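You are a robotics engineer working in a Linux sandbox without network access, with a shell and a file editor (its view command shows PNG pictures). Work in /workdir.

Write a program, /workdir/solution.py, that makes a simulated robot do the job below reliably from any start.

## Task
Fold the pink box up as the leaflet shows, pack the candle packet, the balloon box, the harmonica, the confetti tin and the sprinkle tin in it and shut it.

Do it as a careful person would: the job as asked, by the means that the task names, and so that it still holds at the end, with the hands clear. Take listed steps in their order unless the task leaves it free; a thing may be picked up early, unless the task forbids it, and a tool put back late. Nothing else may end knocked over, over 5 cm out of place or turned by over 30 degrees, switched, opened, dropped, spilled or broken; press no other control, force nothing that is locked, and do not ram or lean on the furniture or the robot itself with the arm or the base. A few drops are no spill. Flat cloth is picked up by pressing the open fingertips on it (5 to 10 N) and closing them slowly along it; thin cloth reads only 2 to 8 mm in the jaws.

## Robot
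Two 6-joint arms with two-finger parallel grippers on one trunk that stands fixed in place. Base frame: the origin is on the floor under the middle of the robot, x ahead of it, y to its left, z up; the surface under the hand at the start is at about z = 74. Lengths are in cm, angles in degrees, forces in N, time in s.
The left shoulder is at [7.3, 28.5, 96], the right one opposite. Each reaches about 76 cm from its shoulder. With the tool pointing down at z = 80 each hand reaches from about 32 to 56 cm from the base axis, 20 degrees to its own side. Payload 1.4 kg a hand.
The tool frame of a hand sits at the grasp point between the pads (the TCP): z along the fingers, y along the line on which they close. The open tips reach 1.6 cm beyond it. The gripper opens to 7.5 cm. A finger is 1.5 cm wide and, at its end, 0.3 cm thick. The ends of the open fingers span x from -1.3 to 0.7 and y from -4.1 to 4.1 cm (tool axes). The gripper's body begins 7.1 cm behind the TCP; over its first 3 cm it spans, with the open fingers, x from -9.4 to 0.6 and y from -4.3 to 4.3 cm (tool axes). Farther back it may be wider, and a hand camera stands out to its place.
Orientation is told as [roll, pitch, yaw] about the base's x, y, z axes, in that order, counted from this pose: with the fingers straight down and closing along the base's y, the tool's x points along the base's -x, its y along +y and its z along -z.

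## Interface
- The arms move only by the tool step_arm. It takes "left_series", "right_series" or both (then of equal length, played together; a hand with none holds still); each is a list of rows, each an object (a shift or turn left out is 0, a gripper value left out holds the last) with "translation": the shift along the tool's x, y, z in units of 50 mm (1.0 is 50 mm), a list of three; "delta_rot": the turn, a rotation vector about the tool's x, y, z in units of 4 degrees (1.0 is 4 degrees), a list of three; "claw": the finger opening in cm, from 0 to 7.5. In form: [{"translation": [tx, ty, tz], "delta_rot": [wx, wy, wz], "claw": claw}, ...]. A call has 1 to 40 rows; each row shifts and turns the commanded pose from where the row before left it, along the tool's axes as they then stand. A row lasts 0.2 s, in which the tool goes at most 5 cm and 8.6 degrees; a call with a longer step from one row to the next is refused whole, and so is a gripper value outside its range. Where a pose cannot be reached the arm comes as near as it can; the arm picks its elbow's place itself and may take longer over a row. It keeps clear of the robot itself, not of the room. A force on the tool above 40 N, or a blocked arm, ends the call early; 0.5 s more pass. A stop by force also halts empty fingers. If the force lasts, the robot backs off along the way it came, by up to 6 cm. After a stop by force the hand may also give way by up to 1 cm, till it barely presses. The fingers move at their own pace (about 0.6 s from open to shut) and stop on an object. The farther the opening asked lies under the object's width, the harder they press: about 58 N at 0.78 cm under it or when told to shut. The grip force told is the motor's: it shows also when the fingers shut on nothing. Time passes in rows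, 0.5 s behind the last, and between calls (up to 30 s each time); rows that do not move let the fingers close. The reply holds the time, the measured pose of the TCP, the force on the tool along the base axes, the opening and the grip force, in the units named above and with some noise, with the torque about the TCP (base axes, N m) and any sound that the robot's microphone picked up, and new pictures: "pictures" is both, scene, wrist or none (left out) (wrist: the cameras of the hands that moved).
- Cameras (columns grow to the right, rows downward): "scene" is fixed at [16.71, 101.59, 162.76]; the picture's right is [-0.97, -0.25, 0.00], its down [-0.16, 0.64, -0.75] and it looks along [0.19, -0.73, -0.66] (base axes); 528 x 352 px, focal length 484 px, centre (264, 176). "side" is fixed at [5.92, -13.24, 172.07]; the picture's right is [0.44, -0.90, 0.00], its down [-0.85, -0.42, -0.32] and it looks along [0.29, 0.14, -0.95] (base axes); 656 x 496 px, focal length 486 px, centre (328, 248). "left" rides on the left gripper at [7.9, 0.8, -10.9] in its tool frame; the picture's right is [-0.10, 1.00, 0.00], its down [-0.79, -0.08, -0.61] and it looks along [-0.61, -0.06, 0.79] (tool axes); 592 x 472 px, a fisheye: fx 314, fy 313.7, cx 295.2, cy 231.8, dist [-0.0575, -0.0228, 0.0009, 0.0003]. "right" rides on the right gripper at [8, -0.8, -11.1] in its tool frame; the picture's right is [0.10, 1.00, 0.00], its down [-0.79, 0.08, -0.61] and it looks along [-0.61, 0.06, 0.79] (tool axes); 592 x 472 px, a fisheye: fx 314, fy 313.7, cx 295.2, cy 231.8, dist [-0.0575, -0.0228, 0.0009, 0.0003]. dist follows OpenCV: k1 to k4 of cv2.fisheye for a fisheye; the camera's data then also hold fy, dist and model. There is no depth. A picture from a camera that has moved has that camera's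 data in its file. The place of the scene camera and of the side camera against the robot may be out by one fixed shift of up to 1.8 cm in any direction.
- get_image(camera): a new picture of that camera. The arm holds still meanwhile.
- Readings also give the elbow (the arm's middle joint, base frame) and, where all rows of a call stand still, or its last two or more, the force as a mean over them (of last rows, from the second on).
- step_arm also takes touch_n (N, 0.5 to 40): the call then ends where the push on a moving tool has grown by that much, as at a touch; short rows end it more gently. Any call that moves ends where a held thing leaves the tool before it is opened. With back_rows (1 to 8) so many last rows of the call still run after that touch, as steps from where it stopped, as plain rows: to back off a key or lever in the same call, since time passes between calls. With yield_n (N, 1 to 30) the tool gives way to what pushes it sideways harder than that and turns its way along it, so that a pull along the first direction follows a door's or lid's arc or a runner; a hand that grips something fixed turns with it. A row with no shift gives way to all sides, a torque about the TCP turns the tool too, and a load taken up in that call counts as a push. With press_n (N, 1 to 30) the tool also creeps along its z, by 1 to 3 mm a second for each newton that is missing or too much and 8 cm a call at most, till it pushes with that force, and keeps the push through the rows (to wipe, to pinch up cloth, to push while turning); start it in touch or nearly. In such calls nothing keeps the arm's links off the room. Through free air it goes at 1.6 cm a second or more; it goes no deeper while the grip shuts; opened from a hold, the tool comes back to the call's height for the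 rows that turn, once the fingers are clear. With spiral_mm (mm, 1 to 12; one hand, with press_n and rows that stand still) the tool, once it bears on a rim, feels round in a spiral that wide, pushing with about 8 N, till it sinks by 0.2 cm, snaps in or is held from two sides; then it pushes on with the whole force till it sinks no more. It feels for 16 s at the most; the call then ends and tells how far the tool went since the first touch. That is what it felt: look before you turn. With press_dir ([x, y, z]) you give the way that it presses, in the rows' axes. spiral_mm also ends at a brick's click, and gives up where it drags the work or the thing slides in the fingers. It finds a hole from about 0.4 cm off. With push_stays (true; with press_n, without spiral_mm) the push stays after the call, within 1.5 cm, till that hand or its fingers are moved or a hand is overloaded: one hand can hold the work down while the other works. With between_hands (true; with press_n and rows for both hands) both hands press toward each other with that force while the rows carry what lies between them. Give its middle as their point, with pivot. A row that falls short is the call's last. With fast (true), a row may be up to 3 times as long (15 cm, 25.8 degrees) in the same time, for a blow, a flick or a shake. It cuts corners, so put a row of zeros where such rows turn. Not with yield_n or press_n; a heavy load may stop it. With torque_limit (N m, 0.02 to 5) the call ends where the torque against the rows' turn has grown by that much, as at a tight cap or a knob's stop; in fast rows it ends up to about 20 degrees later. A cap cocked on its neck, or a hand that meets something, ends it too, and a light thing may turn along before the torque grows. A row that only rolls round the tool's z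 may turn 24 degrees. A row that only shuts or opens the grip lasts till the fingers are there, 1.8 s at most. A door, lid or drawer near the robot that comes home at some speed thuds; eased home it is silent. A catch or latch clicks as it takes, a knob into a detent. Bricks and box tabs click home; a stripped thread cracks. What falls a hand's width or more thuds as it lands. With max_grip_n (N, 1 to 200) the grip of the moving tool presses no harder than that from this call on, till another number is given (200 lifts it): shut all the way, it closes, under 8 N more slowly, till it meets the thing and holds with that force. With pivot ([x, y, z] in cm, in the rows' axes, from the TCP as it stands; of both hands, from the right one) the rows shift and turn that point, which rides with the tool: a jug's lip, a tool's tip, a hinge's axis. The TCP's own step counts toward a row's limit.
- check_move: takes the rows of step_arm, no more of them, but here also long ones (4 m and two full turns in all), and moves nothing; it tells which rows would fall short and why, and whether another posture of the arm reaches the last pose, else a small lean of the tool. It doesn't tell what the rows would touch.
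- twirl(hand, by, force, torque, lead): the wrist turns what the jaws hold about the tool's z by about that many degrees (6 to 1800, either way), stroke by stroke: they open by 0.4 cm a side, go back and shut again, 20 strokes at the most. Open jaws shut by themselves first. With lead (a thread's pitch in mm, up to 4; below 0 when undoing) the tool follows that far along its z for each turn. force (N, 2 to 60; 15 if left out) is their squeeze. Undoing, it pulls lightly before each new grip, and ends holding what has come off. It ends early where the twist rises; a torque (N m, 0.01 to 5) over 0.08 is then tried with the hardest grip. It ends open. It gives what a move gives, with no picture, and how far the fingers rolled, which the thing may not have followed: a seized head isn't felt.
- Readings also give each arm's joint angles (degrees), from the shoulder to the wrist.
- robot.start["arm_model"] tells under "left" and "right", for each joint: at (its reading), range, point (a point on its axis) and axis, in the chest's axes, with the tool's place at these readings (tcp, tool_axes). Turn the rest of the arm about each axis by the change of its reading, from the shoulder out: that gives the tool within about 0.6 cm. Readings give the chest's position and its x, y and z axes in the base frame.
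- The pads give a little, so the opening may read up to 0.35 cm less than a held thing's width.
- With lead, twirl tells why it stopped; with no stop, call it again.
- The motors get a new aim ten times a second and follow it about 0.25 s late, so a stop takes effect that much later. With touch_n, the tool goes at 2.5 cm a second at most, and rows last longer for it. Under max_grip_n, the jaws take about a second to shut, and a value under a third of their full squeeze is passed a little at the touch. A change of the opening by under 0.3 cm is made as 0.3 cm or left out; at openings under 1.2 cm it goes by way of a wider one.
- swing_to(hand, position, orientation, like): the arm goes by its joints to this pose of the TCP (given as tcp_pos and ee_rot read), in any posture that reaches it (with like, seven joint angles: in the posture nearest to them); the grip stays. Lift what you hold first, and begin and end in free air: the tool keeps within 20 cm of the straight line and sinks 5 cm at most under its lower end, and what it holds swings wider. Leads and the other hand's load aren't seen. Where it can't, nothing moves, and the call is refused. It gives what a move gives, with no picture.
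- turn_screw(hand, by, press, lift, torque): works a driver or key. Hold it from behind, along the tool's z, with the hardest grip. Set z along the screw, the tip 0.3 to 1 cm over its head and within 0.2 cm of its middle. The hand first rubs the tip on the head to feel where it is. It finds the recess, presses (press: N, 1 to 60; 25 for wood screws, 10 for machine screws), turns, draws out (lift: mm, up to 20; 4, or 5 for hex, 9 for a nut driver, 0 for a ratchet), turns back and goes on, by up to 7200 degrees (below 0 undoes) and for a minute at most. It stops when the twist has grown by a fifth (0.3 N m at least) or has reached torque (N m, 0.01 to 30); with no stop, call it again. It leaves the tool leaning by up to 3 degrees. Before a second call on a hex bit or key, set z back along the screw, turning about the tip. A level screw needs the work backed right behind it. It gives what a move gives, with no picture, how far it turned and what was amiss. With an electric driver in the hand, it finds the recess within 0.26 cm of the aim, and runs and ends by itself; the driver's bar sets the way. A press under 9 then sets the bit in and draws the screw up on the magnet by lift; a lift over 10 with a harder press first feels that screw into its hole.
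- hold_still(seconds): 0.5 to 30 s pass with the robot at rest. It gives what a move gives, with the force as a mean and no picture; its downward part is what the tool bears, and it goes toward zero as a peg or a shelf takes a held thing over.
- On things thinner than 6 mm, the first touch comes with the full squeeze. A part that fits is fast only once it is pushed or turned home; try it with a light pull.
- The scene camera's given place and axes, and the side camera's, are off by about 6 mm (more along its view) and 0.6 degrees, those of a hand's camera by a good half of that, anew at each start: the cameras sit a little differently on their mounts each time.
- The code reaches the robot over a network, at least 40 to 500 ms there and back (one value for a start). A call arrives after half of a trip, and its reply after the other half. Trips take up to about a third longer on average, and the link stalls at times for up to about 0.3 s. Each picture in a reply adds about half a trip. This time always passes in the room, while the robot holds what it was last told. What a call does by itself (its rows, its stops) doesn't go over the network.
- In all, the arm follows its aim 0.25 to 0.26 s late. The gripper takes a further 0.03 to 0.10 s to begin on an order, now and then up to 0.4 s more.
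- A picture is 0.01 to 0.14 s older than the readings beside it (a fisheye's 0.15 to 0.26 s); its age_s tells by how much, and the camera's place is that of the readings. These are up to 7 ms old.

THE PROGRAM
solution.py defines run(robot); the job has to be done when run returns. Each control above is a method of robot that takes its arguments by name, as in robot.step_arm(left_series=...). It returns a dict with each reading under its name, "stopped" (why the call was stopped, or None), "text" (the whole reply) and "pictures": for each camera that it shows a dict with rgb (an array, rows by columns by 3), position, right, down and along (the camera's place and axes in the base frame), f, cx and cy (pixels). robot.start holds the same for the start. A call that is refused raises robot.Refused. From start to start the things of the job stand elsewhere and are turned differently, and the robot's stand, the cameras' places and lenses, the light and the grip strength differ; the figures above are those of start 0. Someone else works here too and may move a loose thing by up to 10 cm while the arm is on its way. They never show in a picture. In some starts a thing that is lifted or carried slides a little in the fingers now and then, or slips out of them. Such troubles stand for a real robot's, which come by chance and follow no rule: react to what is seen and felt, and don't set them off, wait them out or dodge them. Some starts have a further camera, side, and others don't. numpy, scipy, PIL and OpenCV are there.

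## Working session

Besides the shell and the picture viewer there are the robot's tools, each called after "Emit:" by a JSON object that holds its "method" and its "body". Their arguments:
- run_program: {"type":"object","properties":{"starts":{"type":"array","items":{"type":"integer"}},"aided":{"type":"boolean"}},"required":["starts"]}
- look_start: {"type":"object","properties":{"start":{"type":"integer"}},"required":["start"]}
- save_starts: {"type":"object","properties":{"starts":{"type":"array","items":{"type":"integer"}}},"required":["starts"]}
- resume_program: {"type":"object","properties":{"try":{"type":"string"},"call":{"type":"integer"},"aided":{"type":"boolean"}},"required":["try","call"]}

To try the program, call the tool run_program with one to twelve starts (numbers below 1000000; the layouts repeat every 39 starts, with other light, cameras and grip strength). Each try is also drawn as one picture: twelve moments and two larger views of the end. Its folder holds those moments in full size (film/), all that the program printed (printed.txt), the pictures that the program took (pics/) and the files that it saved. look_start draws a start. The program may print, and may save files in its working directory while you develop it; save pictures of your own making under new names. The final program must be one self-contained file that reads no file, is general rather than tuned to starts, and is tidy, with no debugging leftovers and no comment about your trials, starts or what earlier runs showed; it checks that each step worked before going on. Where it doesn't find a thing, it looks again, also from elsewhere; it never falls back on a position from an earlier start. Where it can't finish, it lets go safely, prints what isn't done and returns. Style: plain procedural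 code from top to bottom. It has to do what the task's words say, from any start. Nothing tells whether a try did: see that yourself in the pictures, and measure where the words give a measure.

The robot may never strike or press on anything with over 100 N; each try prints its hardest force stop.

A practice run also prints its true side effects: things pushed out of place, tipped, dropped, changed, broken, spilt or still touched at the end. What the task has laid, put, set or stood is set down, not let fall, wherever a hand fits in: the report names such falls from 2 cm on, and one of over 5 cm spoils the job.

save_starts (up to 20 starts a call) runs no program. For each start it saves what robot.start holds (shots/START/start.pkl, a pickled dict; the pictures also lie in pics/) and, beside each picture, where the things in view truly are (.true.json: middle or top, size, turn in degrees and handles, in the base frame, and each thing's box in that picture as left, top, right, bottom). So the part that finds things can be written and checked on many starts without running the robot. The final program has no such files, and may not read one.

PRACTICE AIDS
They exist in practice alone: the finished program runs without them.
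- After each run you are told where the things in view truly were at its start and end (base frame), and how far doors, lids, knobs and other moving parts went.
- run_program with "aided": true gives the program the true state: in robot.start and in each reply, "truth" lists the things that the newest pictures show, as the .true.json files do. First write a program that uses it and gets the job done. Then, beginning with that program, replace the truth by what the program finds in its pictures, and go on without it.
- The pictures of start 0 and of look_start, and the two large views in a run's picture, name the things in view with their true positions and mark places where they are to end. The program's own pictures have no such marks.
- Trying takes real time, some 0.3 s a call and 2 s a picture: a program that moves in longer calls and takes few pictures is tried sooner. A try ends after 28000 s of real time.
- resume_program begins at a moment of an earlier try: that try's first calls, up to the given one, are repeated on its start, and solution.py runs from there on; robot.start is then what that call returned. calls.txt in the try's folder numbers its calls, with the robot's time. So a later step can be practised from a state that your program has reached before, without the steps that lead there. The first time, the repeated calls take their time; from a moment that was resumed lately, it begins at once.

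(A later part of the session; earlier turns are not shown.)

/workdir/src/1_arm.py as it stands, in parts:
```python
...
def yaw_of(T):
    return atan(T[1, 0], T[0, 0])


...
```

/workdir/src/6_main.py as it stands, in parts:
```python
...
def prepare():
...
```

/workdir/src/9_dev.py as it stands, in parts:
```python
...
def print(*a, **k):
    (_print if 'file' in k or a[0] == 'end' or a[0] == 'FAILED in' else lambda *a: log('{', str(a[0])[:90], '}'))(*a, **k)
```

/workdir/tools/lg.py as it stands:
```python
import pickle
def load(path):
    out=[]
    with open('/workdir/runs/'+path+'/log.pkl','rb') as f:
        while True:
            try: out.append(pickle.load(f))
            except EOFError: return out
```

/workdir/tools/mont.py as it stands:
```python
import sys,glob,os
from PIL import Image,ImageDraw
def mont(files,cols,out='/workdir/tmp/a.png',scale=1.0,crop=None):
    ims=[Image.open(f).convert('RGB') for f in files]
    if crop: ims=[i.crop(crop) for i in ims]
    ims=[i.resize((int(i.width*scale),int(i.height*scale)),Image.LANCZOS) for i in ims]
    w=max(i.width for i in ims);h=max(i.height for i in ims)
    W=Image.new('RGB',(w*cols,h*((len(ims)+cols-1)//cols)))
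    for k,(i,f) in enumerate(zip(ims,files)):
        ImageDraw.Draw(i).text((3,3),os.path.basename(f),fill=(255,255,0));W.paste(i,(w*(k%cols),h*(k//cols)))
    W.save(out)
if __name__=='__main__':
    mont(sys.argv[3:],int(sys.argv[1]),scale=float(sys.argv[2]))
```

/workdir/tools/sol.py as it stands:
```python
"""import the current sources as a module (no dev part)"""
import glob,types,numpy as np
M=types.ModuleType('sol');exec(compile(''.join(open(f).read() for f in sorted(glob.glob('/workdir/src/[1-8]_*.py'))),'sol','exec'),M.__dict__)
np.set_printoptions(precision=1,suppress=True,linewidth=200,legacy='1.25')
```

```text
truly, parts that move: pink box left back ear turns from 90 (shut) to 0 (open) degrees: 0 at the start, 0 to 0 on the way, 0 at the end; pink box left side turns from 90 (shut) to 0 (open) degrees: 0 at the start, 0 to 61.7 on the way, 32.2 at the end; pink box left lid wing turns from 90 (shut) to 0 (open) degrees: 0 at the start, 0 to 0.1 on the way, 0.1 at the end; pink box left front ear turns from 90 (shut) to 0 (open) degrees: 0 at the start, 0 to 0 on the way, 0 at the end; pink box back wall turns from 90 (shut) to 0 (open) degrees: -0 at the start, -0 to -0 on the way, -0 at the end; pink box lid turns from 90 (shut) to 0 (open) degrees: -0 at the start, -0 to -0 on the way, 0 at the end; pink box front wall turns from 90 (shut) to 0 (open) degrees: -0 at the start, -0 to 0.1 on the way, 0 at the end; pink box wall top turns from 90 (shut) to 0 (open) degrees: -0 at the start, -0 to -0 on the way, -0 at the end
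FAILED in raise_sides 122 moving the box

start 8: the program ran to its end; ended at 292 s after 118 calls; force stops 0; side effects: none; picture: runs/117_start8/film.png
truly, at the start (base frame, cm): pink box middle [50.4, 13.6, 74.1], turned 1.0 degrees; candle packet middle [49.9, -11.0, 74.8], turned -163.0 degrees; pink box inside top [50.4, 13.7, 74.3], turned 1.0 degrees; balloon box middle [40.7, -10.0, 74.9], turned -135.0 degrees; harmonica middle [58.7, -7.3, 74.8], turned 22.0 degrees; confetti tin middle [61.1, -14.7, 74.8], turned -39.0 degrees; sprinkle tin middle [68.5, 3.5, 74.9], turned -104.0 degrees; pink box left side middle [38.8, 13.3, 74.1], turned to 0.0 degrees (shut 90.0, open 0.0); pink box left front ear middle [39.0, 4.6, 74.1], turned to 0.0 degrees (shut 90.0, open 0.0); pink box left back ear middle [38.6, 21.9, 74.1], turned to 0.0 degrees (shut 90.0, open 0.0); pink box front wall middle [50.6, 4.9, 74.1], turned to -0.0 degrees (shut 90.0, open 0.0); pink box wall top middle [50.6, 2.7, 74.1], turned to -0.0 degrees (shut 90.0, open 0.0); pink box left lid wing middle [39.4, 30.3, 74.1], turned to 0.0 degrees (shut 90.0, open 0.0); pink box inner wall middle [50.7, 0.4, 74.1], turned to 0.0 degrees (shut 90.0, open 0.0); pink box back wall middle [50.2, 22.2, 74.1], turned to -0.0 degrees (shut 90.0, open 0.0); pink box lid middle [50.0, 30.3, 74.1], turned to -0.0 degrees (shut 90.0, open 0.0)
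truly, at the end (base frame, cm): pink box middle [46.3, 26.6, 74.2], turned -1.0 degrees; candle packet middle [47.5, -12.3, 74.8], turned -175.0 degrees; pink box inside top [46.3, 26.8, 74.3], turned -1.0 degrees; balloon box middle [51.5, -24.5, 74.9], turned -83.0 degrees; harmonica middle [43.3, -30.6, 74.8], turned -1.0 degrees; confetti tin middle [61.1, -14.7, 74.8], turned -39.0 degrees; sprinkle tin middle [42.9, -20.0, 74.9], turned -143.0 degrees; pink box left side middle [34.9, 26.7, 75.1], turned to 29.1 degrees (shut 90.0, open 0.0); pink box left front ear middle [34.8, 18.0, 75.1], turned to 0.0 degrees (shut 90.0, open 0.0); pink box left back ear middle [35.0, 35.3, 75.1], turned to 0.0 degrees (shut 90.0, open 0.0); pink box left lid wing middle [35.8, 43.7, 74.2], turned to 0.0 degrees (shut 90.0, open 0.0); pink box front wall middle [46.2, 18.0, 74.2], turned to 0.1 degrees (shut 90.0, open 0.0); pink box back wall middle [46.4, 35.2, 74.2], turned to -0.0 degrees (shut 90.0, open 0.0); pink box wall top middle [46.1, 15.7, 74.2], turned to 0.0 degrees (shut 90.0, open 0.0); pink box inner wall middle [46.1, 13.4, 74.2], turned to 0.0 degrees (shut 90.0, open 0.0); pink box lid middle [46.4, 43.3, 74.2], turned to -0.0 degrees (shut 90.0, open 0.0)
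truly, parts that move: pink box left side turns from 90 (shut) to 0 (open) degrees: 0 at the start, 0 to 53.9 on the way, 29.1 at the end; pink box left front ear turns from 90 (shut) to 0 (open) degrees: 0 at the start, 0 to 0.1 on the way, 0 at the end; pink box left back ear turns from 90 (shut) to 0 (open) degrees: 0 at the start, 0 to 0 on the way, 0 at the end; pink box front wall turns from 90 (shut) to 0 (open) degrees: -0 at the start, -0 to 0.2 on the way, 0.1 at the end; pink box wall top turns from 90 (shut) to 0 (open) degrees: -0 at the start, -0 to -0 on the way, 0 at the end; pink box left lid wing turns from 90 (shut) to 0 (open) degrees: 0 at the start, 0 to 0 on the way, 0 at the end; pink box inner wall turns from 90 (shut) to 0 (open) degrees: 0 at the start, 0 to 0 on the way, 0 at the end; pink box back wall turns from 90 (shut) to 0 (open) degrees: -0 at the start, -0 to 0.1 on the way, -0 at the end
FAILED in raise_sides 115 moving the box

start 10: the program ran to its end; ended at 1013 s after 461 calls; force stops 0; side effects: none; picture: runs/117_start10/film.png
truly, at the start (base frame, cm): pink box middle [41.7, 27.8, 74.1], turned -35.0 degrees; candle packet middle [32.7, -8.4, 74.8], turned -154.0 degrees; pink box inside top [41.8, 27.9, 74.3], turned -35.0 degrees; balloon box middle [57.7, 7.6, 74.9], turned -94.0 degrees; harmonica middle [48.6, 1.2, 74.8], turned 98.0 degrees; confetti tin middle [54.7, -9.2, 74.8], turned 98.0 degrees; sprinkle tin middle [29.2, 3.2, 74.9], turned -69.0 degrees; pink box wall top middle [35.4, 18.8, 74.1], turned to -0.0 degrees (shut 90.0, open 0.0); pink box front wall middle [36.7, 20.7, 74.1], turned to -0.0 degrees (shut 90.0, open 0.0); pink box inner wall middle [34.1,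 17.0, 74.1], turned to 0.0 degrees (shut 90.0, open 0.0); pink box left front ear middle [27.2, 27.3, 74.1], turned to 0.0 degrees (shut 90.0, open 0.0); pink box left side middle [32.2, 34.5, 74.1], turned to 0.0 degrees (shut 90.0, open 0.0); pink box right front ear middle [46.1, 13.9, 74.1], turned to 0.0 degrees (shut 90.0, open 0.0); pink box right side middle [51.2, 21.0, 74.1], turned to 0.0 degrees (shut 90.0, open 0.0); pink box back wall middle [46.7, 34.8, 74.1], turned to -0.0 degrees (shut 90.0, open 0.0); pink box left back ear middle [37.2, 41.4, 74.1], turned to 0.0 degrees (shut 90.0, open 0.0)
truly, at the end (base frame, cm): pink box middle [40.9, 15.9, 74.2], turned 1.0 degrees; candle packet middle [45.4, -34.1, 74.8], turned -96.0 degrees; pink box inside top [40.9, 16.1, 74.3], turned 1.0 degrees; balloon box middle [41.6, -13.9, 74.9], turned -63.0 degrees; harmonica middle [51.4, -13.9, 74.8], turned 19.0 degrees; confetti tin middle [45.9, -23.9, 74.8], turned 109.0 degrees; sprinkle tin middle [33.5, -18.1, 74.9], turned -113.0 degrees; pink box lid flap middle [40.5, 40.3, 74.2], turned to 0.1 degrees (shut 90.0, open 0.0); pink box lid middle [40.7, 32.7, 74.1], turned to 0.0 degrees (shut 90.0, open 0.0); pink box right lid wing middle [51.3, 33.1, 74.2], turned to 0.3 degrees (shut 90.0, open 0.0); pink box left lid wing middle [30.0, 32.7, 74.2], turned to 0.1 degrees (shut 90.0, open 0.0); pink box back wall middle [40.8, 24.6, 74.2], turned to -0.0 degrees (shut 90.0, open 0.0); pink box right back ear middle [50.5, 24.7, 76.1], turned to 0.0 degrees (shut 90.0, open 0.0); pink box left back ear middle [31.1, 24.3, 76.1], turned to 0.0 degrees (shut 90.0, open 0.0); pink box right side middle [50.6, 16.1, 76.1], turned to 88.9 degrees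 (shut 90.0, open 0.0); pink box left side middle [31.3, 15.8, 76.1], turned to 89.2 degrees (shut 90.0, open 0.0)
truly, parts that move: pink box wall top turns from 90 (shut) to 0 (open) degrees: -0 at the start, -0 to 98 on the way, 90.8 at the end; pink box front wall turns from 90 (shut) to 0 (open) degrees: -0 at the start, -0.9 to 90.6 on the way, 89.2 at the end; pink box inner wall turns from 90 (shut) to 0 (open) degrees: 0 at the start, -1.6 to 109.9 on the way, 88.1 at the end; pink box left front ear turns from 90 (shut) to 0 (open) degrees: 0 at the start, 0 to 120.2 on the way, 89.5 at the end; pink box left side turns from 90 (shut) to 0 (open) degrees: 0 at the start, 0 to 90 on the way, 89.2 at the end; pink box right front ear turns from 90 (shut) to 0 (open) degrees: 0 at the start, 0 to 109.4 on the way, 89.5 at the end; pink box right side turns from 90 (shut) to 0 (open) degrees: 0 at the start, 0 to 90.1 on the way, 88.9 at the end; pink box back wall turns from 90 (shut) to 0 (open) degrees: -0 at the start, -0.2 to 0.1 on the way, -0 at the end
FAILED in crease_lid 458 folding the flap

start 13: the program ran to its end; ended at 934 s after 407 calls; force stops 2, the hardest at 40 N; side effects: none; picture: runs/117_start13/film.png
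truly, at the start (base frame, cm): pink box middle [35.5, 22.9, 74.1], turned 31.0 degrees; candle packet middle [38.4, -5.5, 74.8], turned -83.0 degrees; pink box inside top [35.5, 23.1, 74.3], turned 31.0 degrees; balloon box middle [51.1, -5.9, 74.9], turned 168.0 degrees; harmonica middle [23.1, 3.6, 74.8], turned -157.0 degrees; confetti tin middle [54.7, 3.0, 74.8], turned 37.0 degrees; sprinkle tin middle [54.0, -13.6, 74.9], turned 150.0 degrees; pink box front wall middle [40.0, 15.5, 74.1], turned to -0.0 degrees (shut 90.0, open 0.0); pink box left side middle [25.6, 17.0, 74.1], turned to 0.0 degrees (shut 90.0, open 0.0); pink box wall top middle [41.1, 13.5, 74.1], turned to -0.0 degrees (shut 90.0, open 0.0); pink box back wall middle [31.1, 30.3, 74.1], turned to -0.0 degrees (shut 90.0, open 0.0); pink box left front ear middle [30.0, 9.5, 74.1], turned to 0.0 degrees (shut 90.0, open 0.0); pink box inner wall middle [42.3, 11.6, 74.1], turned to 0.0 degrees (shut 90.0, open 0.0); pink box left back ear middle [21.2, 24.4, 74.1], turned to 0.0 degrees (shut 90.0, open 0.0); pink box right side middle [45.5, 28.9, 74.1], turned to 0.0 degrees (shut 90.0, open 0.0); pink box right front ear middle [50.0, 21.3, 74.1], turned to 0.0 degrees (shut 90.0, open 0.0)
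truly, at the end (base frame, cm): pink box middle [41.8, 15.3, 74.2], turned 4.0 degrees; candle packet middle [32.4, -13.8, 74.8], turned -59.0 degrees; pink box inside top [41.7, 15.5, 74.3], turned 4.0 degrees; balloon box middle [44.4, -23.9, 74.9], turned 98.0 degrees; harmonica middle [34.5, -25.8, 74.8], turned -175.0 degrees; confetti tin middle [42.4, -13.7, 74.8], turned 60.0 degrees; sprinkle tin middle [54.0, -13.6, 74.9], turned 150.0 degrees; pink box inner wall middle [42.3, 8.1, 78.8], turned to 62.1 degrees (shut 90.0, open 0.0); pink box wall top middle [42.4, 6.4, 77.6], turned to 36.9 degrees (shut 90.0, open 0.0); pink box front wall middle [42.3, 7.5, 75.7], turned to 53.2 degrees (shut 90.0, open 0.0); pink box left front ear middle [34.0, 8.0, 76.9], turned to 78.8 degrees (shut 90.0, open 0.0); pink box right front ear middle [50.5, 9.1, 76.9], turned to 77.0 degrees (shut 90.0, open 0.0); pink box left side middle [31.3, 14.6, 75.9], turned to 66.2 degrees (shut 90.0, open 0.0); pink box right side middle [52.1, 16.1, 76.0], turned to 67.3 degrees (shut 90.0, open 0.0); pink box back wall middle [41.1, 23.9, 74.2], turned to -0.0 degrees (shut 90.0, open 0.0); pink box left back ear middle [30.7, 23.1, 75.9], turned to 0.0 degrees (shut 90.0, open 0.0)
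truly, parts that move: pink box front wall turns from 90 (shut) to 0 (open) degrees: -0 at the start, -0 to 91.3 on the way, 53.2 at the end; pink box left side turns from 90 (shut) to 0 (open) degrees: 0 at the start, 0 to 87.5 on the way, 66.2 at the end; pink box wall top turns from 90 (shut) to 0 (open) degrees: -0 at the start, -0 to 66.1 on the way, 36.9 at the end; pink box back wall turns from 90 (shut) to 0 (open) degrees: -0 at the start, -0.4 to 0.5 on the way, -0 at the end; pink box left front ear turns from 90 (shut) to 0 (open) degrees: 0 at the start, 0 to 120.3 on the way, 78.8 at the end; pink box inner wall turns from 90 (shut) to 0 (open) degrees: 0 at the start, -1 to 121.6 on the way, 62.1 at the end; pink box left back ear turns from 90 (shut) to 0 (open) degrees: 0 at the start, 0 to 0.1 on the way, 0 at the end; pink box right side turns from 90 (shut) to 0 (open) degrees: 0 at the start, 0 to 92.3 on the way, 67.3 at the end
FAILED in close_front 405 locking the front wall

start 15: the program ran to its end; ended at 809 s after 367 calls; force stops 0; side effects: none; picture: runs/117_start15/film.png
truly, at the start (base frame, cm): pink box middle [41.8, 34.5, 74.1], turned 8.0 degrees; candle packet middle [28.8, -8.0, 74.8], turned -126.0 degrees; pink box inside top [41.8, 34.6, 74.3], turned 8.0 degrees; balloon box middle [49.6, -2.3, 74.9], turned -67.0 degrees; harmonica middle [35.8, 7.2, 74.8], turned 173.0 degrees; confetti tin middle [27.9, 3.1, 74.8], turned -80.0 degrees; sprinkle tin middle [37.7, -0.4, 74.9], turned 73.0 degrees; pink box left side middle [30.3, 32.8, 74.1], turned to 0.0 degrees (shut 90.0, open 0.0); pink box back wall middle [40.6, 43.0, 74.1], turned to -0.0 degrees (shut 90.0, open 0.0); pink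 box front wall middle [43.0, 25.9, 74.1], turned to -0.0 degrees (shut 90.0, open 0.0); pink box left back ear middle [29.1, 41.3, 74.1], turned to 0.0 degrees (shut 90.0, open 0.0); pink box left front ear middle [31.6, 24.2, 74.1], turned to 0.0 degrees (shut 90.0, open 0.0); pink box wall top middle [43.4, 23.7, 74.1], turned to -0.0 degrees (shut 90.0, open 0.0); pink box inner wall middle [43.7, 21.5, 74.1], turned to 0.0 degrees (shut 90.0, open 0.0); pink box right side middle [53.3, 36.1, 74.1], turned to 0.0 degrees (shut 90.0, open 0.0); pink box lid middle [39.4, 51.0, 74.1], turned to -0.0 degrees (shut 90.0, open 0.0)
truly, at the end (base frame, cm): pink box middle [42.4, 17.9, 74.2], turned 5.0 degrees; candle packet middle [52.0, -15.3, 74.8], turned 108.0 degrees; pink box inside top [42.3, 18.0, 74.3], turned 5.0 degrees; balloon box middle [41.8, -13.5, 74.9], turned -63.0 degrees; harmonica middle [45.8, -21.4, 74.8], turned -166.0 degrees; confetti tin middle [33.7, -19.8, 74.8], turned -118.0 degrees; sprinkle tin middle [45.9, -31.5, 74.9], turned 71.0 degrees; pink box inner wall middle [43.0, 10.6, 78.9], turned to 57.5 degrees (shut 90.0, open 0.0); pink box wall top middle [43.1, 8.9, 77.6], turned to 39.9 degrees (shut 90.0, open 0.0); pink box front wall middle [43.0, 10.0, 75.7], turned to 52.8 degrees (shut 90.0, open 0.0); pink box left front ear middle [34.7, 10.3, 76.8], turned to 76.1 degrees (shut 90.0, open 0.0); pink box right front ear middle [51.1, 11.7, 76.8], turned to 75.3 degrees (shut 90.0, open 0.0); pink box left side middle [32.0, 17.0, 76.0], turned to 67.3 degrees (shut 90.0, open 0.0); pink box right side middle [52.7, 18.8, 76.0], turned to 67.8 degrees (shut 90.0, open 0.0); pink box back wall middle [41.6, 26.5, 74.2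], turned to 0.0 degrees (shut 90.0, open 0.0); pink box left back ear middle [31.3, 25.5, 75.9], turned to 0.0 degrees (shut 90.0, open 0.0)
truly, parts that move: pink box left side turns from 90 (shut) to 0 (open) degrees: 0 at the start, 0 to 87.8 on the way, 67.3 at the end; pink box back wall turns from 90 (shut) to 0 (open) degrees: -0 at the start, -0.2 to 1.4 on the way, 0 at the end; pink box front wall turns from 90 (shut) to 0 (open) degrees: -0 at the start, -0 to 91.9 on the way, 52.8 at the end; pink box left back ear turns from 90 (shut) to 0 (open) degrees: 0 at the start, 0 to 0 on the way, 0 at the end; pink box left front ear turns from 90 (shut) to 0 (open) degrees: 0 at the start, 0 to 112.5 on the way, 76.1 at the end; pink box wall top turns from 90 (shut) to 0 (open) degrees: -0 at the start, -0 to 75.7 on the way, 39.9 at the end; pink box inner wall turns from 90 (shut) to 0 (open) degrees: 0 at the start, -1.3 to 114.4 on the way, 57.5 at the end; pink box right side turns from 90 (shut) to 0 (open) degrees: 0 at the start, 0 to 91 on the way, 67.8 at the end
FAILED in close_front 365 locking the front wall

start 23: the program ran to its end; ended at 763 s after 315 calls; force stops 0; side effects: none; picture: runs/117_start23/film.png
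truly, at the start (base frame, cm): pink box middle [33.2, 10.0, 74.1], turned -7.0 degrees; candle packet middle [20.9, -24.7, 74.8], turned 101.0 degrees; pink box inside top [33.2, 10.2, 74.3], turned -7.0 degrees; balloon box middle [46.6, -20.2, 74.9], turned -77.0 degrees; harmonica middle [38.8, -23.8, 74.8], turned -105.0 degrees; confetti tin middle [36.5, -13.9, 74.8], turned -20.0 degrees; sprinkle tin middle [28.9, -16.5, 74.9], turned -125.0 degrees; pink box front wall middle [32.2, 1.5, 74.1], turned to -0.0 degrees (shut 90.0, open 0.0); pink box wall top middle [31.9, -0.8, 74.1], turned to -0.0 degrees (shut 90.0, open 0.0); pink box inner wall middle [31.6, -3.0, 74.1], turned to 0.0 degrees (shut 90.0, open 0.0); pink box left front ear middle [20.6, 2.7, 74.1], turned to 0.0 degrees (shut 90.0, open 0.0); pink box left side middle [21.7, 11.4, 74.1], turned to 0.0 degrees (shut 90.0, open 0.0); pink box right front ear middle [43.7, -0.1, 74.1], turned to 0.0 degrees (shut 90.0, open 0.0); pink box back wall middle [34.3, 18.6, 74.1], turned to -0.0 degrees (shut 90.0, open 0.0); pink box left back ear middle [22.7, 19.9, 74.1], turned to 0.0 degrees (shut 90.0, open 0.0); pink box right side middle [44.7, 8.6, 74.1], turned to 0.0 degrees (shut 90.0, open 0.0)
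truly, at the end (base frame, cm): pink box middle [39.1, 17.1, 74.2], turned 5.0 degrees; candle packet middle [20.9, -24.7, 74.8], turned 101.0 degrees; pink box inside top [39.1, 17.3, 74.3], turned 5.0 degrees; balloon box middle [46.6, -20.2, 74.9], turned -77.0 degrees; harmonica middle [38.8, -23.8, 74.8], turned -105.0 degrees; confetti tin middle [36.5, -13.9, 74.8], turned -20.0 degrees; sprinkle tin middle [28.9, -16.5, 74.9], turned -125.0 degrees; pink box inner wall middle [39.8, 9.7, 78.7], turned to 55.8 degrees (shut 90.0, open 0.0); pink box wall top middle [39.9, 8.0, 77.5], turned to 45.1 degrees (shut 90.0, open 0.0); pink box front wall middle [39.8, 9.2, 75.6], turned to 49.3 degrees (shut 90.0, open 0.0); pink box left front ear middle [31.5, 9.6, 76.9], turned to 78.5 degrees (shut 90.0, open 0.0); pink box right front ear middle [47.9, 11.1, 76.9], turned to 78.1 degrees (shut 90.0, open 0.0); pink box left side middle [28.7, 16.1, 76.0], turned to 66.6 degrees (shut 90.0, open 0.0); pink box right side middle [49.5, 18.1, 76.0], turned to 66.9 degrees (shut 90.0, open 0.0); pink box back wall middle [38.3, 25.7, 74.2], turned to 0.0 degrees (shut 90.0, open 0.0); pink box left back ear middle [27.9, 24.7, 75.9], turned to 0.2 degrees (shut 90.0, open 0.0)
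truly, parts that move: pink box front wall turns from 90 (shut) to 0 (open) degrees: -0 at the start, -0.9 to 99.2 on the way, 49.3 at the end; pink box wall top turns from 90 (shut) to 0 (open) degrees: -0 at the start, -0 to 88.5 on the way, 45.1 at the end; pink box inner wall turns from 90 (shut) to 0 (open) degrees: 0 at the start, -1.5 to 110.8 on the way, 55.8 at the end; pink box left front ear turns from 90 (shut) to 0 (open) degrees: 0 at the start, 0 to 121.3 on the way, 78.5 at the end; pink box left side turns from 90 (shut) to 0 (open) degrees: 0 at the start, 0 to 88.4 on the way, 66.6 at the end; pink box right front ear turns from 90 (shut) to 0 (open) degrees: 0 at the start, 0 to 121.5 on the way, 78.1 at the end; pink box back wall turns from 90 (shut) to 0 (open) degrees: -0 at the start, -0.2 to 0.4 on the way, 0 at the end; pink box left back ear turns from 90 (shut) to 0 (open) degrees: 0 at the start, 0 to 0.2 on the way, 0.2 at the end
FAILED in close_front 313 locking the front wall

start 27: the program crashed; ended at 143 s after 57 calls; force stops 0; side effects: none; picture: runs/117_start27/film.png
truly, at the start (base frame, cm): pink box middle [52.2, 7.9, 74.1], turned -31.0 degrees; candle packet middle [40.2, -17.9, 74.8], turned -82.0 degrees; pink box inside top [52.3, 8.1, 74.3], turned -31.0 degrees; balloon box middle [54.1, -18.9, 74.9], turned -130.0 degrees; harmonica middle [35.4, -6.2, 74.8], turned -176.0 degrees; confetti tin middle [35.1, -25.1, 74.8], turned -19.0 degrees; sprinkle tin middle [42.3, -30.7, 74.9], turned 160.0 degrees; pink box left front ear middle [37.8, 6.3, 74.1], turned to 0.0 degrees (shut 90.0, open 0.0); pink box left side middle [42.2, 13.8, 74.1], turned to 0.0 degrees (shut 90.0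, open 0.0); pink box front wall middle [47.8, 0.5, 74.1], turned to -0.0 degrees (shut 90.0, open 0.0); pink box wall top middle [46.7, -1.5, 74.1], turned to -0.0 degrees (shut 90.0, open 0.0); pink box inner wall middle [45.5, -3.4, 74.1], turned to 0.0 degrees (shut 90.0, open 0.0); pink box left back ear middle [46.6, 21.2, 74.1], turned to 0.0 degrees (shut 90.0, open 0.0); pink box back wall middle [56.6, 15.3, 74.1], turned to -0.0 degrees (shut 90.0, open 0.0); pink box left lid wing middle [51.8, 28.0, 74.1], turned to 0.0 degrees (shut 90.0, open 0.0); pink box right front ear middle [57.7, -5.5, 74.1], turned to 0.0 degrees (shut 90.0, open 0.0)
truly, at the end (base frame, cm): pink box middle [52.2, 7.9, 74.1], turned -31.0 degrees; candle packet middle [40.2, -17.9, 74.8], turned -82.0 degrees; pink box inside top [52.3, 8.1, 74.3], turned -31.0 degrees; balloon box middle [54.1, -18.9, 74.9], turned -130.0 degrees; harmonica middle [50.1, -14.5, 74.8], turned -161.0 degrees; confetti tin middle [35.1, -25.1, 74.8], turned -19.0 degrees; sprinkle tin middle [42.3, -30.7, 74.9], turned 160.0 degrees; pink box right lid wing middle [70.0, 17.1, 74.1], turned to 0.0 degrees (shut 90.0, open 0.0); pink box right back ear middle [66.6, 9.4, 74.1], turned to 0.0 degrees (shut 90.0, open 0.0); pink box lid middle [60.8, 22.3, 74.1], turned to -0.0 degrees (shut 90.0, open 0.0); pink box right side middle [62.2, 2.0, 74.1], turned to 0.0 degrees (shut 90.0, open 0.0); pink box back wall middle [56.6, 15.3, 74.1], turned to -0.0 degrees (shut 90.0, open 0.0); pink box lid flap middle [64.7, 28.9, 74.1], turned to 0.0 degrees (shut 90.0, open 0.0); leaflet middle [80.9, -6.9, 87.3], turned -93.0 degrees; pink box right front ear middle [57.7, -5.5, 74.1], turned to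 0.0 degrees (shut 90.0, open 0.0); pink box left lid wing middle [51.8, 28.0, 74.1], turned to 0.0 degrees (shut 90.0, open 0.0)
truly, parts that move: pink box left front ear turns from 90 (shut) to 0 (open) degrees: 0 at the start, 0 to 0 on the way, 0 at the end; pink box left side turns from 90 (shut) to 0 (open) degrees: 0 at the start, 0 to 0 on the way, 0 at the end; pink box front wall turns from 90 (shut) to 0 (open) degrees: -0 at the start, -0 to -0 on the way, -0 at the end; pink box wall top turns from 90 (shut) to 0 (open) degrees: -0 at the start, -0 to -0 on the way, -0 at the end; pink box inner wall turns from 90 (shut) to 0 (open) degrees: 0 at the start, 0 to 0 on the way, 0 at the end; pink box left back ear turns from 90 (shut) to 0 (open) degrees: 0 at the start, 0 to 0 on the way, 0 at the end; pink box back wall turns from 90 (shut) to 0 (open) degrees: -0 at the start, -0 to -0 on the way, -0 at the end; pink box left lid wing turns from 90 (shut) to 0 (open) degrees: 0 at the start, 0 to 0 on the way, 0 at the end
Traceback (most recent call last):
  File "solution.py", line 1856, in run
    world['step'] = step.__name__; log(f'\n{step.__name__.upper()} {robot.n}:'); step(); send(); save(step.__name__)
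                                                                                 ~~~~^^
  File "solution.py", line 1650, in raise_sides
    bend(first, 110, 29)
    ~~~~^^^^^^^^^^^^^^^^
  File "solution.py", line 958, in bend
    insist(f'folding the {name}', done, action, tries=14)
    ~~~~~~^^^^^^^^^^^^^^^^^^^^^^^^^^^^^^^^^^^^^^^^^^^^^^^
  File "solution.py", line 475, in insist
    if done():
       ~~~~^^
  File "solution.py", line 945, in done
    come('left', ready, 7.5, name, height=4)
    ~~~~^^^^^^^^^^^^^^^^^^^^^^^^^^^^^^^^^^^^
  File "solution.py", line 831, in come
    look(hand, *panels)
    ~~~~^^^^^^^^^^^^^^^
  File "solution.py", line 1779, in true_look
    world['box'] = world['gauge'] @ true_box()
                   ~~~~~^^^^^^^^^
KeyError: 'gauge'

start 30: the program ran to its end; ended at 246 s after 99 calls; force stops 0; side effects: none; picture: runs/117_start30/film.png
truly, at the start (base frame, cm): pink box middle [35.7, 21.6, 74.1], turned 19.0 degrees; candle packet middle [39.2, -20.7, 74.8], turned -4.0 degrees; pink box inside top [35.6, 21.8, 74.3], turned 19.0 degrees; balloon box middle [30.2, -2.6, 74.9], turned 147.0 degrees; harmonica middle [21.0, -3.6, 74.8], turned 83.0 degrees; confetti tin middle [42.2, 0.7, 74.8], turned 103.0 degrees; sprinkle tin middle [18.4, 11.1, 74.9], turned -108.0 degrees; pink box left front ear middle [27.7, 9.6, 74.1], turned to 0.0 degrees (shut 90.0, open 0.0); pink box left side middle [24.7, 17.8, 74.1], turned to 0.0 degrees (shut 90.0, open 0.0); pink box left back ear middle [21.9, 25.9, 74.1], turned to 0.0 degrees (shut 90.0, open 0.0); pink box inner wall middle [40.0, 9.2, 74.1], turned to 0.0 degrees (shut 90.0, open 0.0); pink box wall top middle [39.3, 11.3, 74.1], turned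 to -0.0 degrees (shut 90.0, open 0.0); pink box back wall middle [32.8, 29.8, 74.1], turned to -0.0 degrees (shut 90.0, open 0.0); pink box front wall middle [38.6, 13.5, 74.1], turned to -0.0 degrees (shut 90.0, open 0.0); pink box left lid wing middle [20.0, 34.1, 74.1], turned to 0.0 degrees (shut 90.0, open 0.0); pink box lid middle [30.2, 37.4, 74.1], turned to -0.0 degrees (shut 90.0, open 0.0)
truly, at the end (base frame, cm): pink box middle [35.7, 21.6, 74.1], turned 19.0 degrees; candle packet middle [39.2, -20.7, 74.8], turned -4.0 degrees; pink box inside top [35.6, 21.8, 74.3], turned 19.0 degrees; balloon box middle [30.2, -2.6, 74.9], turned 147.0 degrees; harmonica middle [21.0, -3.6, 74.8], turned 83.0 degrees; confetti tin middle [43.3, -13.3, 74.8], turned 126.0 degrees; sprinkle tin middle [18.4, 11.1, 74.9], turned -108.0 degrees; pink box lid middle [30.2, 37.4, 74.1], turned to -0.0 degrees (shut 90.0, open 0.0); pink box left front ear middle [27.7, 9.6, 74.1], turned to 0.0 degrees (shut 90.0, open 0.0); pink box left side middle [24.7, 17.8, 74.1], turned to 0.0 degrees (shut 90.0, open 0.0); pink box lid flap middle [27.6, 44.7, 74.1], turned to 0.0 degrees (shut 90.0, open 0.0); pink box right lid wing middle [40.1, 41.2, 74.1], turned to 0.0 degrees (shut 90.0, open 0.0); pink box back wall middle [32.8, 29.8, 74.1], turned to -0.0 degrees (shut 90.0, open 0.0); pink box right back ear middle [43.8, 33.5, 74.1], turned to 0.0 degrees (shut 90.0, open 0.0); pink box left lid wing middle [20.0, 34.1, 74.1], turned to 0.0 degrees (shut 90.0, open 0.0); pink box left back ear middle [21.9, 25.9, 74.1], turned to 0.0 degrees (shut 90.0, open 0.0)
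truly, parts that move: pink box left front ear turns from 90 (shut) to 0 (open) degrees: 0 at the start, 0 to 0 on the way, 0 at the end; pink box left side turns from 90 (shut) to 0 (open) degrees: 0 at the start, 0 to 0 on the way, 0 at the end; pink box left back ear turns from 90 (shut) to 0 (open) degrees: 0 at the start, 0 to 0 on the way, 0 at the end; pink box inner wall turns from 90 (shut) to 0 (open) degrees: 0 at the start, 0 to 0 on the way, 0 at the end; pink box wall top turns from 90 (shut) to 0 (open) degrees: -0 at the start, -0 to -0 on the way, -0 at the end; pink box back wall turns from 90 (shut) to 0 (open) degrees: -0 at the start, -0 to -0 on the way, -0 at the end; pink box front wall turns from 90 (shut) to 0 (open) degrees: -0 at the start, -0 to -0 on the way, -0 at the end; pink box left lid wing turns from 90 (shut) to 0 (open) degrees: 0 at the start, 0 to 0 on the way, 0 at the end
FAILED in clear_way 96 clearing the table

start 31: the program ran to its end; ended at 1218 s after 480 calls; force stops 0; side effects: none; picture: runs/117_start31/film.png
truly, at the start (base frame, cm): pink box middle [53.1, 26.2, 74.1], turned -36.0 degrees; candle packet middle [56.5, -17.8, 74.8], turned 40.0 degrees; pink box inside top [53.2, 26.3, 74.3], turned -36.0 degrees; balloon box middle [59.4, -1.1, 74.9], turned 91.0 degrees; harmonica middle [45.6, -3.7, 74.8], turned 171.0 degrees; confetti tin middle [43.2, -19.8, 74.8], turned -99.0 degrees; sprinkle tin middle [66.9, 2.7, 74.9], turned 46.0 degrees; pink box left front ear middle [38.5, 26.0, 74.1], turned to 0.0 degrees (shut 90.0, open 0.0); pink box left side middle [43.7, 33.1, 74.1], turned to 0.0 degrees (shut 90.0, open 0.0); pink box wall top middle [46.6, 17.4,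 74.1], turned to -0.0 degrees (shut 90.0, open 0.0); pink box front wall middle [47.9, 19.2, 74.1], turned to -0.0 degrees (shut 90.0, open 0.0); pink box inner wall middle [45.2, 15.6, 74.1], turned to 0.0 degrees (shut 90.0, open 0.0); pink box left back ear middle [48.8, 39.9, 74.1], turned to 0.0 degrees (shut 90.0, open 0.0); pink box back wall middle [58.2, 33.1, 74.1], turned to -0.0 degrees (shut 90.0, open 0.0); pink box right front ear middle [57.2, 12.2, 74.1], turned to 0.0 degrees (shut 90.0, open 0.0); pink box right side middle [62.4, 19.3, 74.1], turned to 0.0 degrees (shut 90.0, open 0.0)
truly, at the end (base frame, cm): pink box middle [38.6, 2.6, 74.1], turned 10.0 degrees; candle packet middle [42.7, 1.6, 75.1], turned 100.0 degrees; pink box inside top [38.6, 2.8, 74.3], turned 10.0 degrees; balloon box middle [33.3, 3.6, 75.2], turned 100.0 degrees; harmonica middle [35.3, -23.8, 74.8], turned -167.0 degrees; confetti tin middle [43.2, -19.8, 74.8], turned -99.0 degrees; sprinkle tin middle [36.0, -13.2, 74.9], turned 22.0 degrees; pink box lid flap middle [35.6, 19.8, 87.4], turned to 53.2 degrees (shut 90.0, open 0.0); pink box left front ear middle [32.6, -4.9, 76.1], turned to 89.5 degrees (shut 90.0, open 0.0); pink box lid middle [36.2, 16.1, 81.3], turned to 7.4 degrees (shut 90.0, open 0.0); pink box wall top middle [39.7, -3.7, 78.0], turned to 91.1 degrees (shut 90.0, open 0.0); pink box front wall middle [39.8, -4.0, 76.1], turned to 89.2 degrees (shut 90.0, open 0.0); pink box left lid wing middle [27.3, 13.6, 82.5], turned to 88.3 degrees (shut 90.0, open 0.0); pink box inner wall middle [39.7, -3.3, 76.1], turned to 87.9 degrees (shut 90.0, open 0.0); pink box right lid wing middle [45.5, 16.8, 82.5], turned to 86.5 degrees (shut 90.0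, open 0.0); pink box left side middle [29.1, 0.9, 76.1], turned to 89.2 degrees (shut 90.0, open 0.0)
truly, parts that move: pink box left front ear turns from 90 (shut) to 0 (open) degrees: 0 at the start, 0 to 108.4 on the way, 89.5 at the end; pink box left side turns from 90 (shut) to 0 (open) degrees: 0 at the start, 0 to 92.8 on the way, 89.2 at the end; pink box wall top turns from 90 (shut) to 0 (open) degrees: -0 at the start, -0 to 92.2 on the way, 91.1 at the end; pink box front wall turns from 90 (shut) to 0 (open) degrees: -0 at the start, -0.1 to 90.9 on the way, 89.2 at the end; pink box inner wall turns from 90 (shut) to 0 (open) degrees: 0 at the start, -1.3 to 108.6 on the way, 87.9 at the end; pink box left back ear turns from 90 (shut) to 0 (open) degrees: 0 at the start, 0 to 172 on the way, 92.5 at the end; pink box back wall turns from 90 (shut) to 0 (open) degrees: -0 at the start, -0.1 to 41.9 on the way, 40.9 at the end; pink box right front ear turns from 90 (shut) to 0 (open) degrees: 0 at the start, -0.1 to 106.9 on the way, 89.5 at the end
FAILED in pack_all 478 packing the harmonica

start 33: the program ran to its end; ended at 329 s after 119 calls; force stops 0; side effects: none; picture: runs/117_start33/film.png
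truly, at the start (base frame, cm): pink box middle [46.0, 4.4, 74.1], turned -6.0 degrees; candle packet middle [47.9, -18.8, 74.8], turned 176.0 degrees; pink box inside top [46.0, 4.6, 74.3], turned -6.0 degrees; balloon box middle [60.4, -28.7, 74.9], turned 13.0 degrees; harmonica middle [61.9, -12.5, 74.8], turned 174.0 degrees; confetti tin middle [63.1, -5.4, 74.8], turned -173.0 degrees; sprinkle tin middle [72.1, -8.4, 74.9], turned 31.0 degrees; pink box left side middle [34.4, 5.6, 74.1], turned to 0.0 degrees (shut 90.0, open 0.0); pink box inner wall middle [44.6, -8.7, 74.1], turned to 0.0 degrees (shut 90.0, open 0.0); pink box left front ear middle [33.5, -3.0, 74.1], turned to 0.0 degrees (shut 90.0, open 0.0); pink box left back ear middle [35.4, 14.1, 74.1], turned to 0.0 degrees (shut 90.0, open 0.0); pink box wall top middle [44.8, -6.5, 74.1], turned to -0.0 degrees (shut 90.0, open 0.0); pink box front wall middle [45.0, -4.2, 74.1], turned to -0.0 degrees (shut 90.0, open 0.0); pink box left lid wing middle [37.2, 22.4, 74.1], turned to 0.0 degrees (shut 90.0, open 0.0); pink box back wall middle [46.9, 13.0, 74.1], turned to -0.0 degrees (shut 90.0, open 0.0); pink box right front ear middle [56.6, -5.5, 74.1], turned to 0.0 degrees (shut 90.0, open 0.0)
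truly, at the end (base frame, cm): pink box middle [46.5, 27.3, 74.2], turned 1.0 degrees; candle packet middle [47.9, -18.8, 74.8], turned 176.0 degrees; pink box inside top [46.5, 27.5, 74.3], turned 1.0 degrees; balloon box middle [60.4, -28.7, 74.9], turned 13.0 degrees; harmonica middle [61.9, -12.5, 74.8], turned 174.0 degrees; confetti tin middle [44.7, -37.5, 74.8], turned 175.0 degrees; sprinkle tin middle [44.3, -27.6, 74.9], turned 4.0 degrees; pink box left side middle [35.3, 27.2, 75.3], turned to 35.0 degrees (shut 90.0, open 0.0); pink box left front ear middle [35.4, 18.4, 75.3], turned to 0.0 degrees (shut 90.0, open 0.0); pink box left back ear middle [35.2, 35.7, 75.3], turned to 0.0 degrees (shut 90.0, open 0.0); pink box front wall middle [46.6, 18.7, 74.2], turned to 0.1 degrees (shut 90.0, open 0.0); pink box left lid wing middle [35.7, 44.2, 74.2], turned to 0.1 degrees (shut 90.0, open 0.0); pink box back wall middle [46.4, 35.9, 74.2], turned to -0.0 degrees (shut 90.0, open 0.0); pink box wall top middle [46.7, 16.4, 74.2], turned to 0.0 degrees (shut 90.0, open 0.0); pink box inner wall middle [46.7, 14.2, 74.2], turned to -0.0 degrees (shut 90.0, open 0.0); pink box lid middle [46.3, 44.0, 74.2], turned to -0.0 degrees (shut 90.0, open 0.0)
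truly, parts that move: pink box left side turns from 90 (shut) to 0 (open) degrees: 0 at the start, 0 to 64.7 on the way, 35 at the end; pink box inner wall turns from 90 (shut) to 0 (open) degrees: 0 at the start, 0 to 0 on the way, -0 at the end; pink box left front ear turns from 90 (shut) to 0 (open) degrees: 0 at the start, 0 to 0 on the way, 0 at the end; pink box left back ear turns from 90 (shut) to 0 (open) degrees: 0 at the start, 0 to 0 on the way, 0 at the end; pink box wall top turns from 90 (shut) to 0 (open) degrees: -0 at the start, -0 to -0 on the way, 0 at the end; pink box front wall turns from 90 (shut) to 0 (open) degrees: -0 at the start, -0.1 to 0.2 on the way, 0.1 at the end; pink box left lid wing turns from 90 (shut) to 0 (open) degrees: 0 at the start, 0 to 0.1 on the way, 0.1 at the end; pink box back wall turns from 90 (shut) to 0 (open) degrees: -0 at the start, -0 to 0.2 on the way, -0 at the end
FAILED in raise_sides 116 moving the box
```

```bash
cd /workdir
for s in 0 27 30; do echo "== $s"; cut -c1-700 runs/117_start$s/trace.txt; echo; done; grep -E "PACK|CREASE_LID|RAISE_B" runs/117_start31/trace.txt | cut -c1-900;  grep -E "CREASE_LID" runs/117_start10/trace.txt | cut -c1-700; python tools/w.py 117_start1 99 106 sL left
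```

```text
== 0

PREPARE 0: scan_table 
CLEAR_WAY 41: move_thing(candle packet) (can0.5 spr0.8 con1.5 bal1.2) (can0.4 spr0.7 con1.2 bal1.0) (can0.2 har1.4 con0.7 bal0.6) 
RAISE_SIDES 55: 

== 27

PREPARE 0: scan_table 
CLEAR_WAY 45: move_thing(harmonica) (spr3.1 can2.0 har1.7 con2.4) (bal1.0 har1.0) 
RAISE_SIDES 55: 

== 30

PREPARE 0: c c c c c c c c c scan_table 
CLEAR_WAY 41: move_thing(confetti tin) (con0.9) (bal1.4 con1.6 can1.2) move_thing(sprinkle tin) (spr1.1) { clearing the table: row 1 (row 1: the arm would meet the robot's body; short by 2.8 cm and } recover move_thing(sprinkle tin) { clearing the table: row 13 (row 13: the arm would meet the robot's body; short by 0.4 cm a } recover move_thing(sprinkle tin) (spr1.0) { clearing the table: row 1 (row 1: the arm would meet the robot's body; short by 0.6 cm and } recover move_thing(sprinkle tin) { clearing the table: row 12 (row 12: the arm would meet the robot's body; short by 0.5 cm a } recover move_thing(sprinkle tin) (spr1.1) { clearing the table: row 1 (row 1: the arm would meet the robot'
FAILED clearing the table ['clear_way', 'insist'] recover 

CREASE_LID 306: [308 flap=0 @39,15/2] [310 flap=0 @39,15/2] prise(flap) [316 flap=11 @39,15/2] stroke(flap) >50 [319 flap=19 @39,14/2] stroke(flap) >103 [322 flap=49 @39,14/2] stroke(flap) >106 [325 flap=58 @39,14/2] [327 wL=0 @39,14/2] [329 wL=0 @39,14/2] prise(wingL) [338 wL=11 @39,14/2] stroke(wingL) >50 [341 wL=17 @39,14/2] stroke(wingL) >59 [344 wL=23 @39,14/2] stroke(wingL) >124 [347 wL=53 @40,14/0] stroke(wingL) >161 [350 wL=92 @39,14/0] [352 wR=0 @39,14/0] [354 wR=0 @39,14/0] prise(wingR) [360 wR=11 @39,14/0] stroke(wingR) >51 [363 wR=19 @39,14/1] stroke(wingR) >107 [366 wR=36 @37,14/6] stroke(wingR) >160 [370 wR=92 @37,14/6] 
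RAISE_BACK 371: carry(sideL) [373 sL=89 @37,14/6] [376 sL=89 @38,14/0] hold_side [379 @38,14/0] tuck_ear(R) [384 beR=-0 @38,14/0] [391 beR=91 @38,14/0] tuck_ear(L) [393 beL=0 @38,14/0] [400 beL=6 @38,14/1 tilt2] tuck_ear(L) [402 beL=6 @38,14/1 tilt2] [406 beL=6 @38,14/1 tilt2] tuck_ear(L) [409 beL=6 @38,14/1] [415 beL=92 @38,14/1] lift_lid [417 back? lid=-0 @38,14/1] [421 back=11 lid? @38,14/1] stand_lid push_lid [423 back? lid=-1 @38,14/1] [426 back=42 lid=8 @38,14/1] free_side 
PACK_ALL 434: move_thing(candle packet) (can0.7 bal0.6 con0.5) (spr0.1 con0.2) move_thing(balloon box) (har24.8 spr1.2 bal1.0 con1.3) (can0.3 spr0.2 bal0.2 con0.3) move_thing(harmonica) (can0.3 spr0.2 con0.2) scan_table (bal0.8 con0.6) (har1.2 spr1.1 bal1.2 con1.2) (har24.8 spr1.2 con1.4) { packing the harmonica: there is no way to take the harmonica } recover move_thing(harmonica) { packing the harmonica: there is no way to take the harmonica } recover move_thing(harmonica) { packing the harmonica: there is no way to take the harmonica } recover move_thing(harmonica) { packing the harmonica: there is no way to take the harmonica } recover move_thing(harmonica) { packing the harmonica: there is no way to take the harmonica } recover 
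CREASE_LID 336: carry(sideL) [338 sL=89 @41,16/2] [341 sL=89 @40,14/0] [343 flap=0 @40,14/0] [345 flap=0 @40,14/0] prise(flap) [351 flap=0 @40,14/0] prise(flap) [357 flap=0 @40,14/0] prise(flap) [363 flap=0 @40,14/0] prise(flap) [372 flap=0 @41,14/0] prise(flap) [380 flap=0 @41,15/0] prise(flap) [389 flap=0 @41,15/0] prise(flap) [397 flap=0 @41,15/0] prise(flap) [406 flap=0 @41,15/0] prise(flap) [415 flap=0 @41,15/1] prise(flap) [422 flap=0 @41,15/1] prise(flap) [431 flap=0 @41,15/1] prise(flap) [440 flap=0 @41,16/1] prise(flap) [449 flap=0 @41,16/1] prise(flap) [458 flap=0 @41,16/1] 
99 sL=30 @46.6,26.0/-1 l-13.2,0.3,7.5 F-1,2,0 w4.8  
101 sL=56 @48.7,25.9/-1 l-11.8,0.2,2.9 F2,1,-4 w0.2  
102 sL=30 @46.7,26.4/0 l-15.7,0.6,6.2 F0,0,2 w4.8  
104 sL=30 @46.7,26.4/0 l-13.1,0.2,7.4 F0,1,1 w4.8  
106 sL=56 @48.7,26.3/0 l-11.7,0.2,2.9 F1,1,-3 w0.2  
```

```bash
cd /workdir; python - <<'E'
import pickle,sys
sys.path.insert(0,'tools')
from sol import *
for s in (0,27):
    a,w,n=pickle.load(open(f'runs/117_start{s}/prepare.ck','rb'));print(s,w['box'][:2,3],M.yaw_of(w['box']))
E
ls runs/117_start0/pics/*.png | head -4; python tools/mont.py 4 .5 $(ls runs/117_start0/pics/*left.png | head -4) $(ls runs/117_start27/pics/*left.png | head -4)
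```

```text
0 [38. 26.] 169.0
27 [63.5 16. ] 156.0
runs/117_start0/pics/000_left.png
runs/117_start0/pics/000_right.png
runs/117_start0/pics/000_scene.png
runs/117_start0/pics/000_side.png
```

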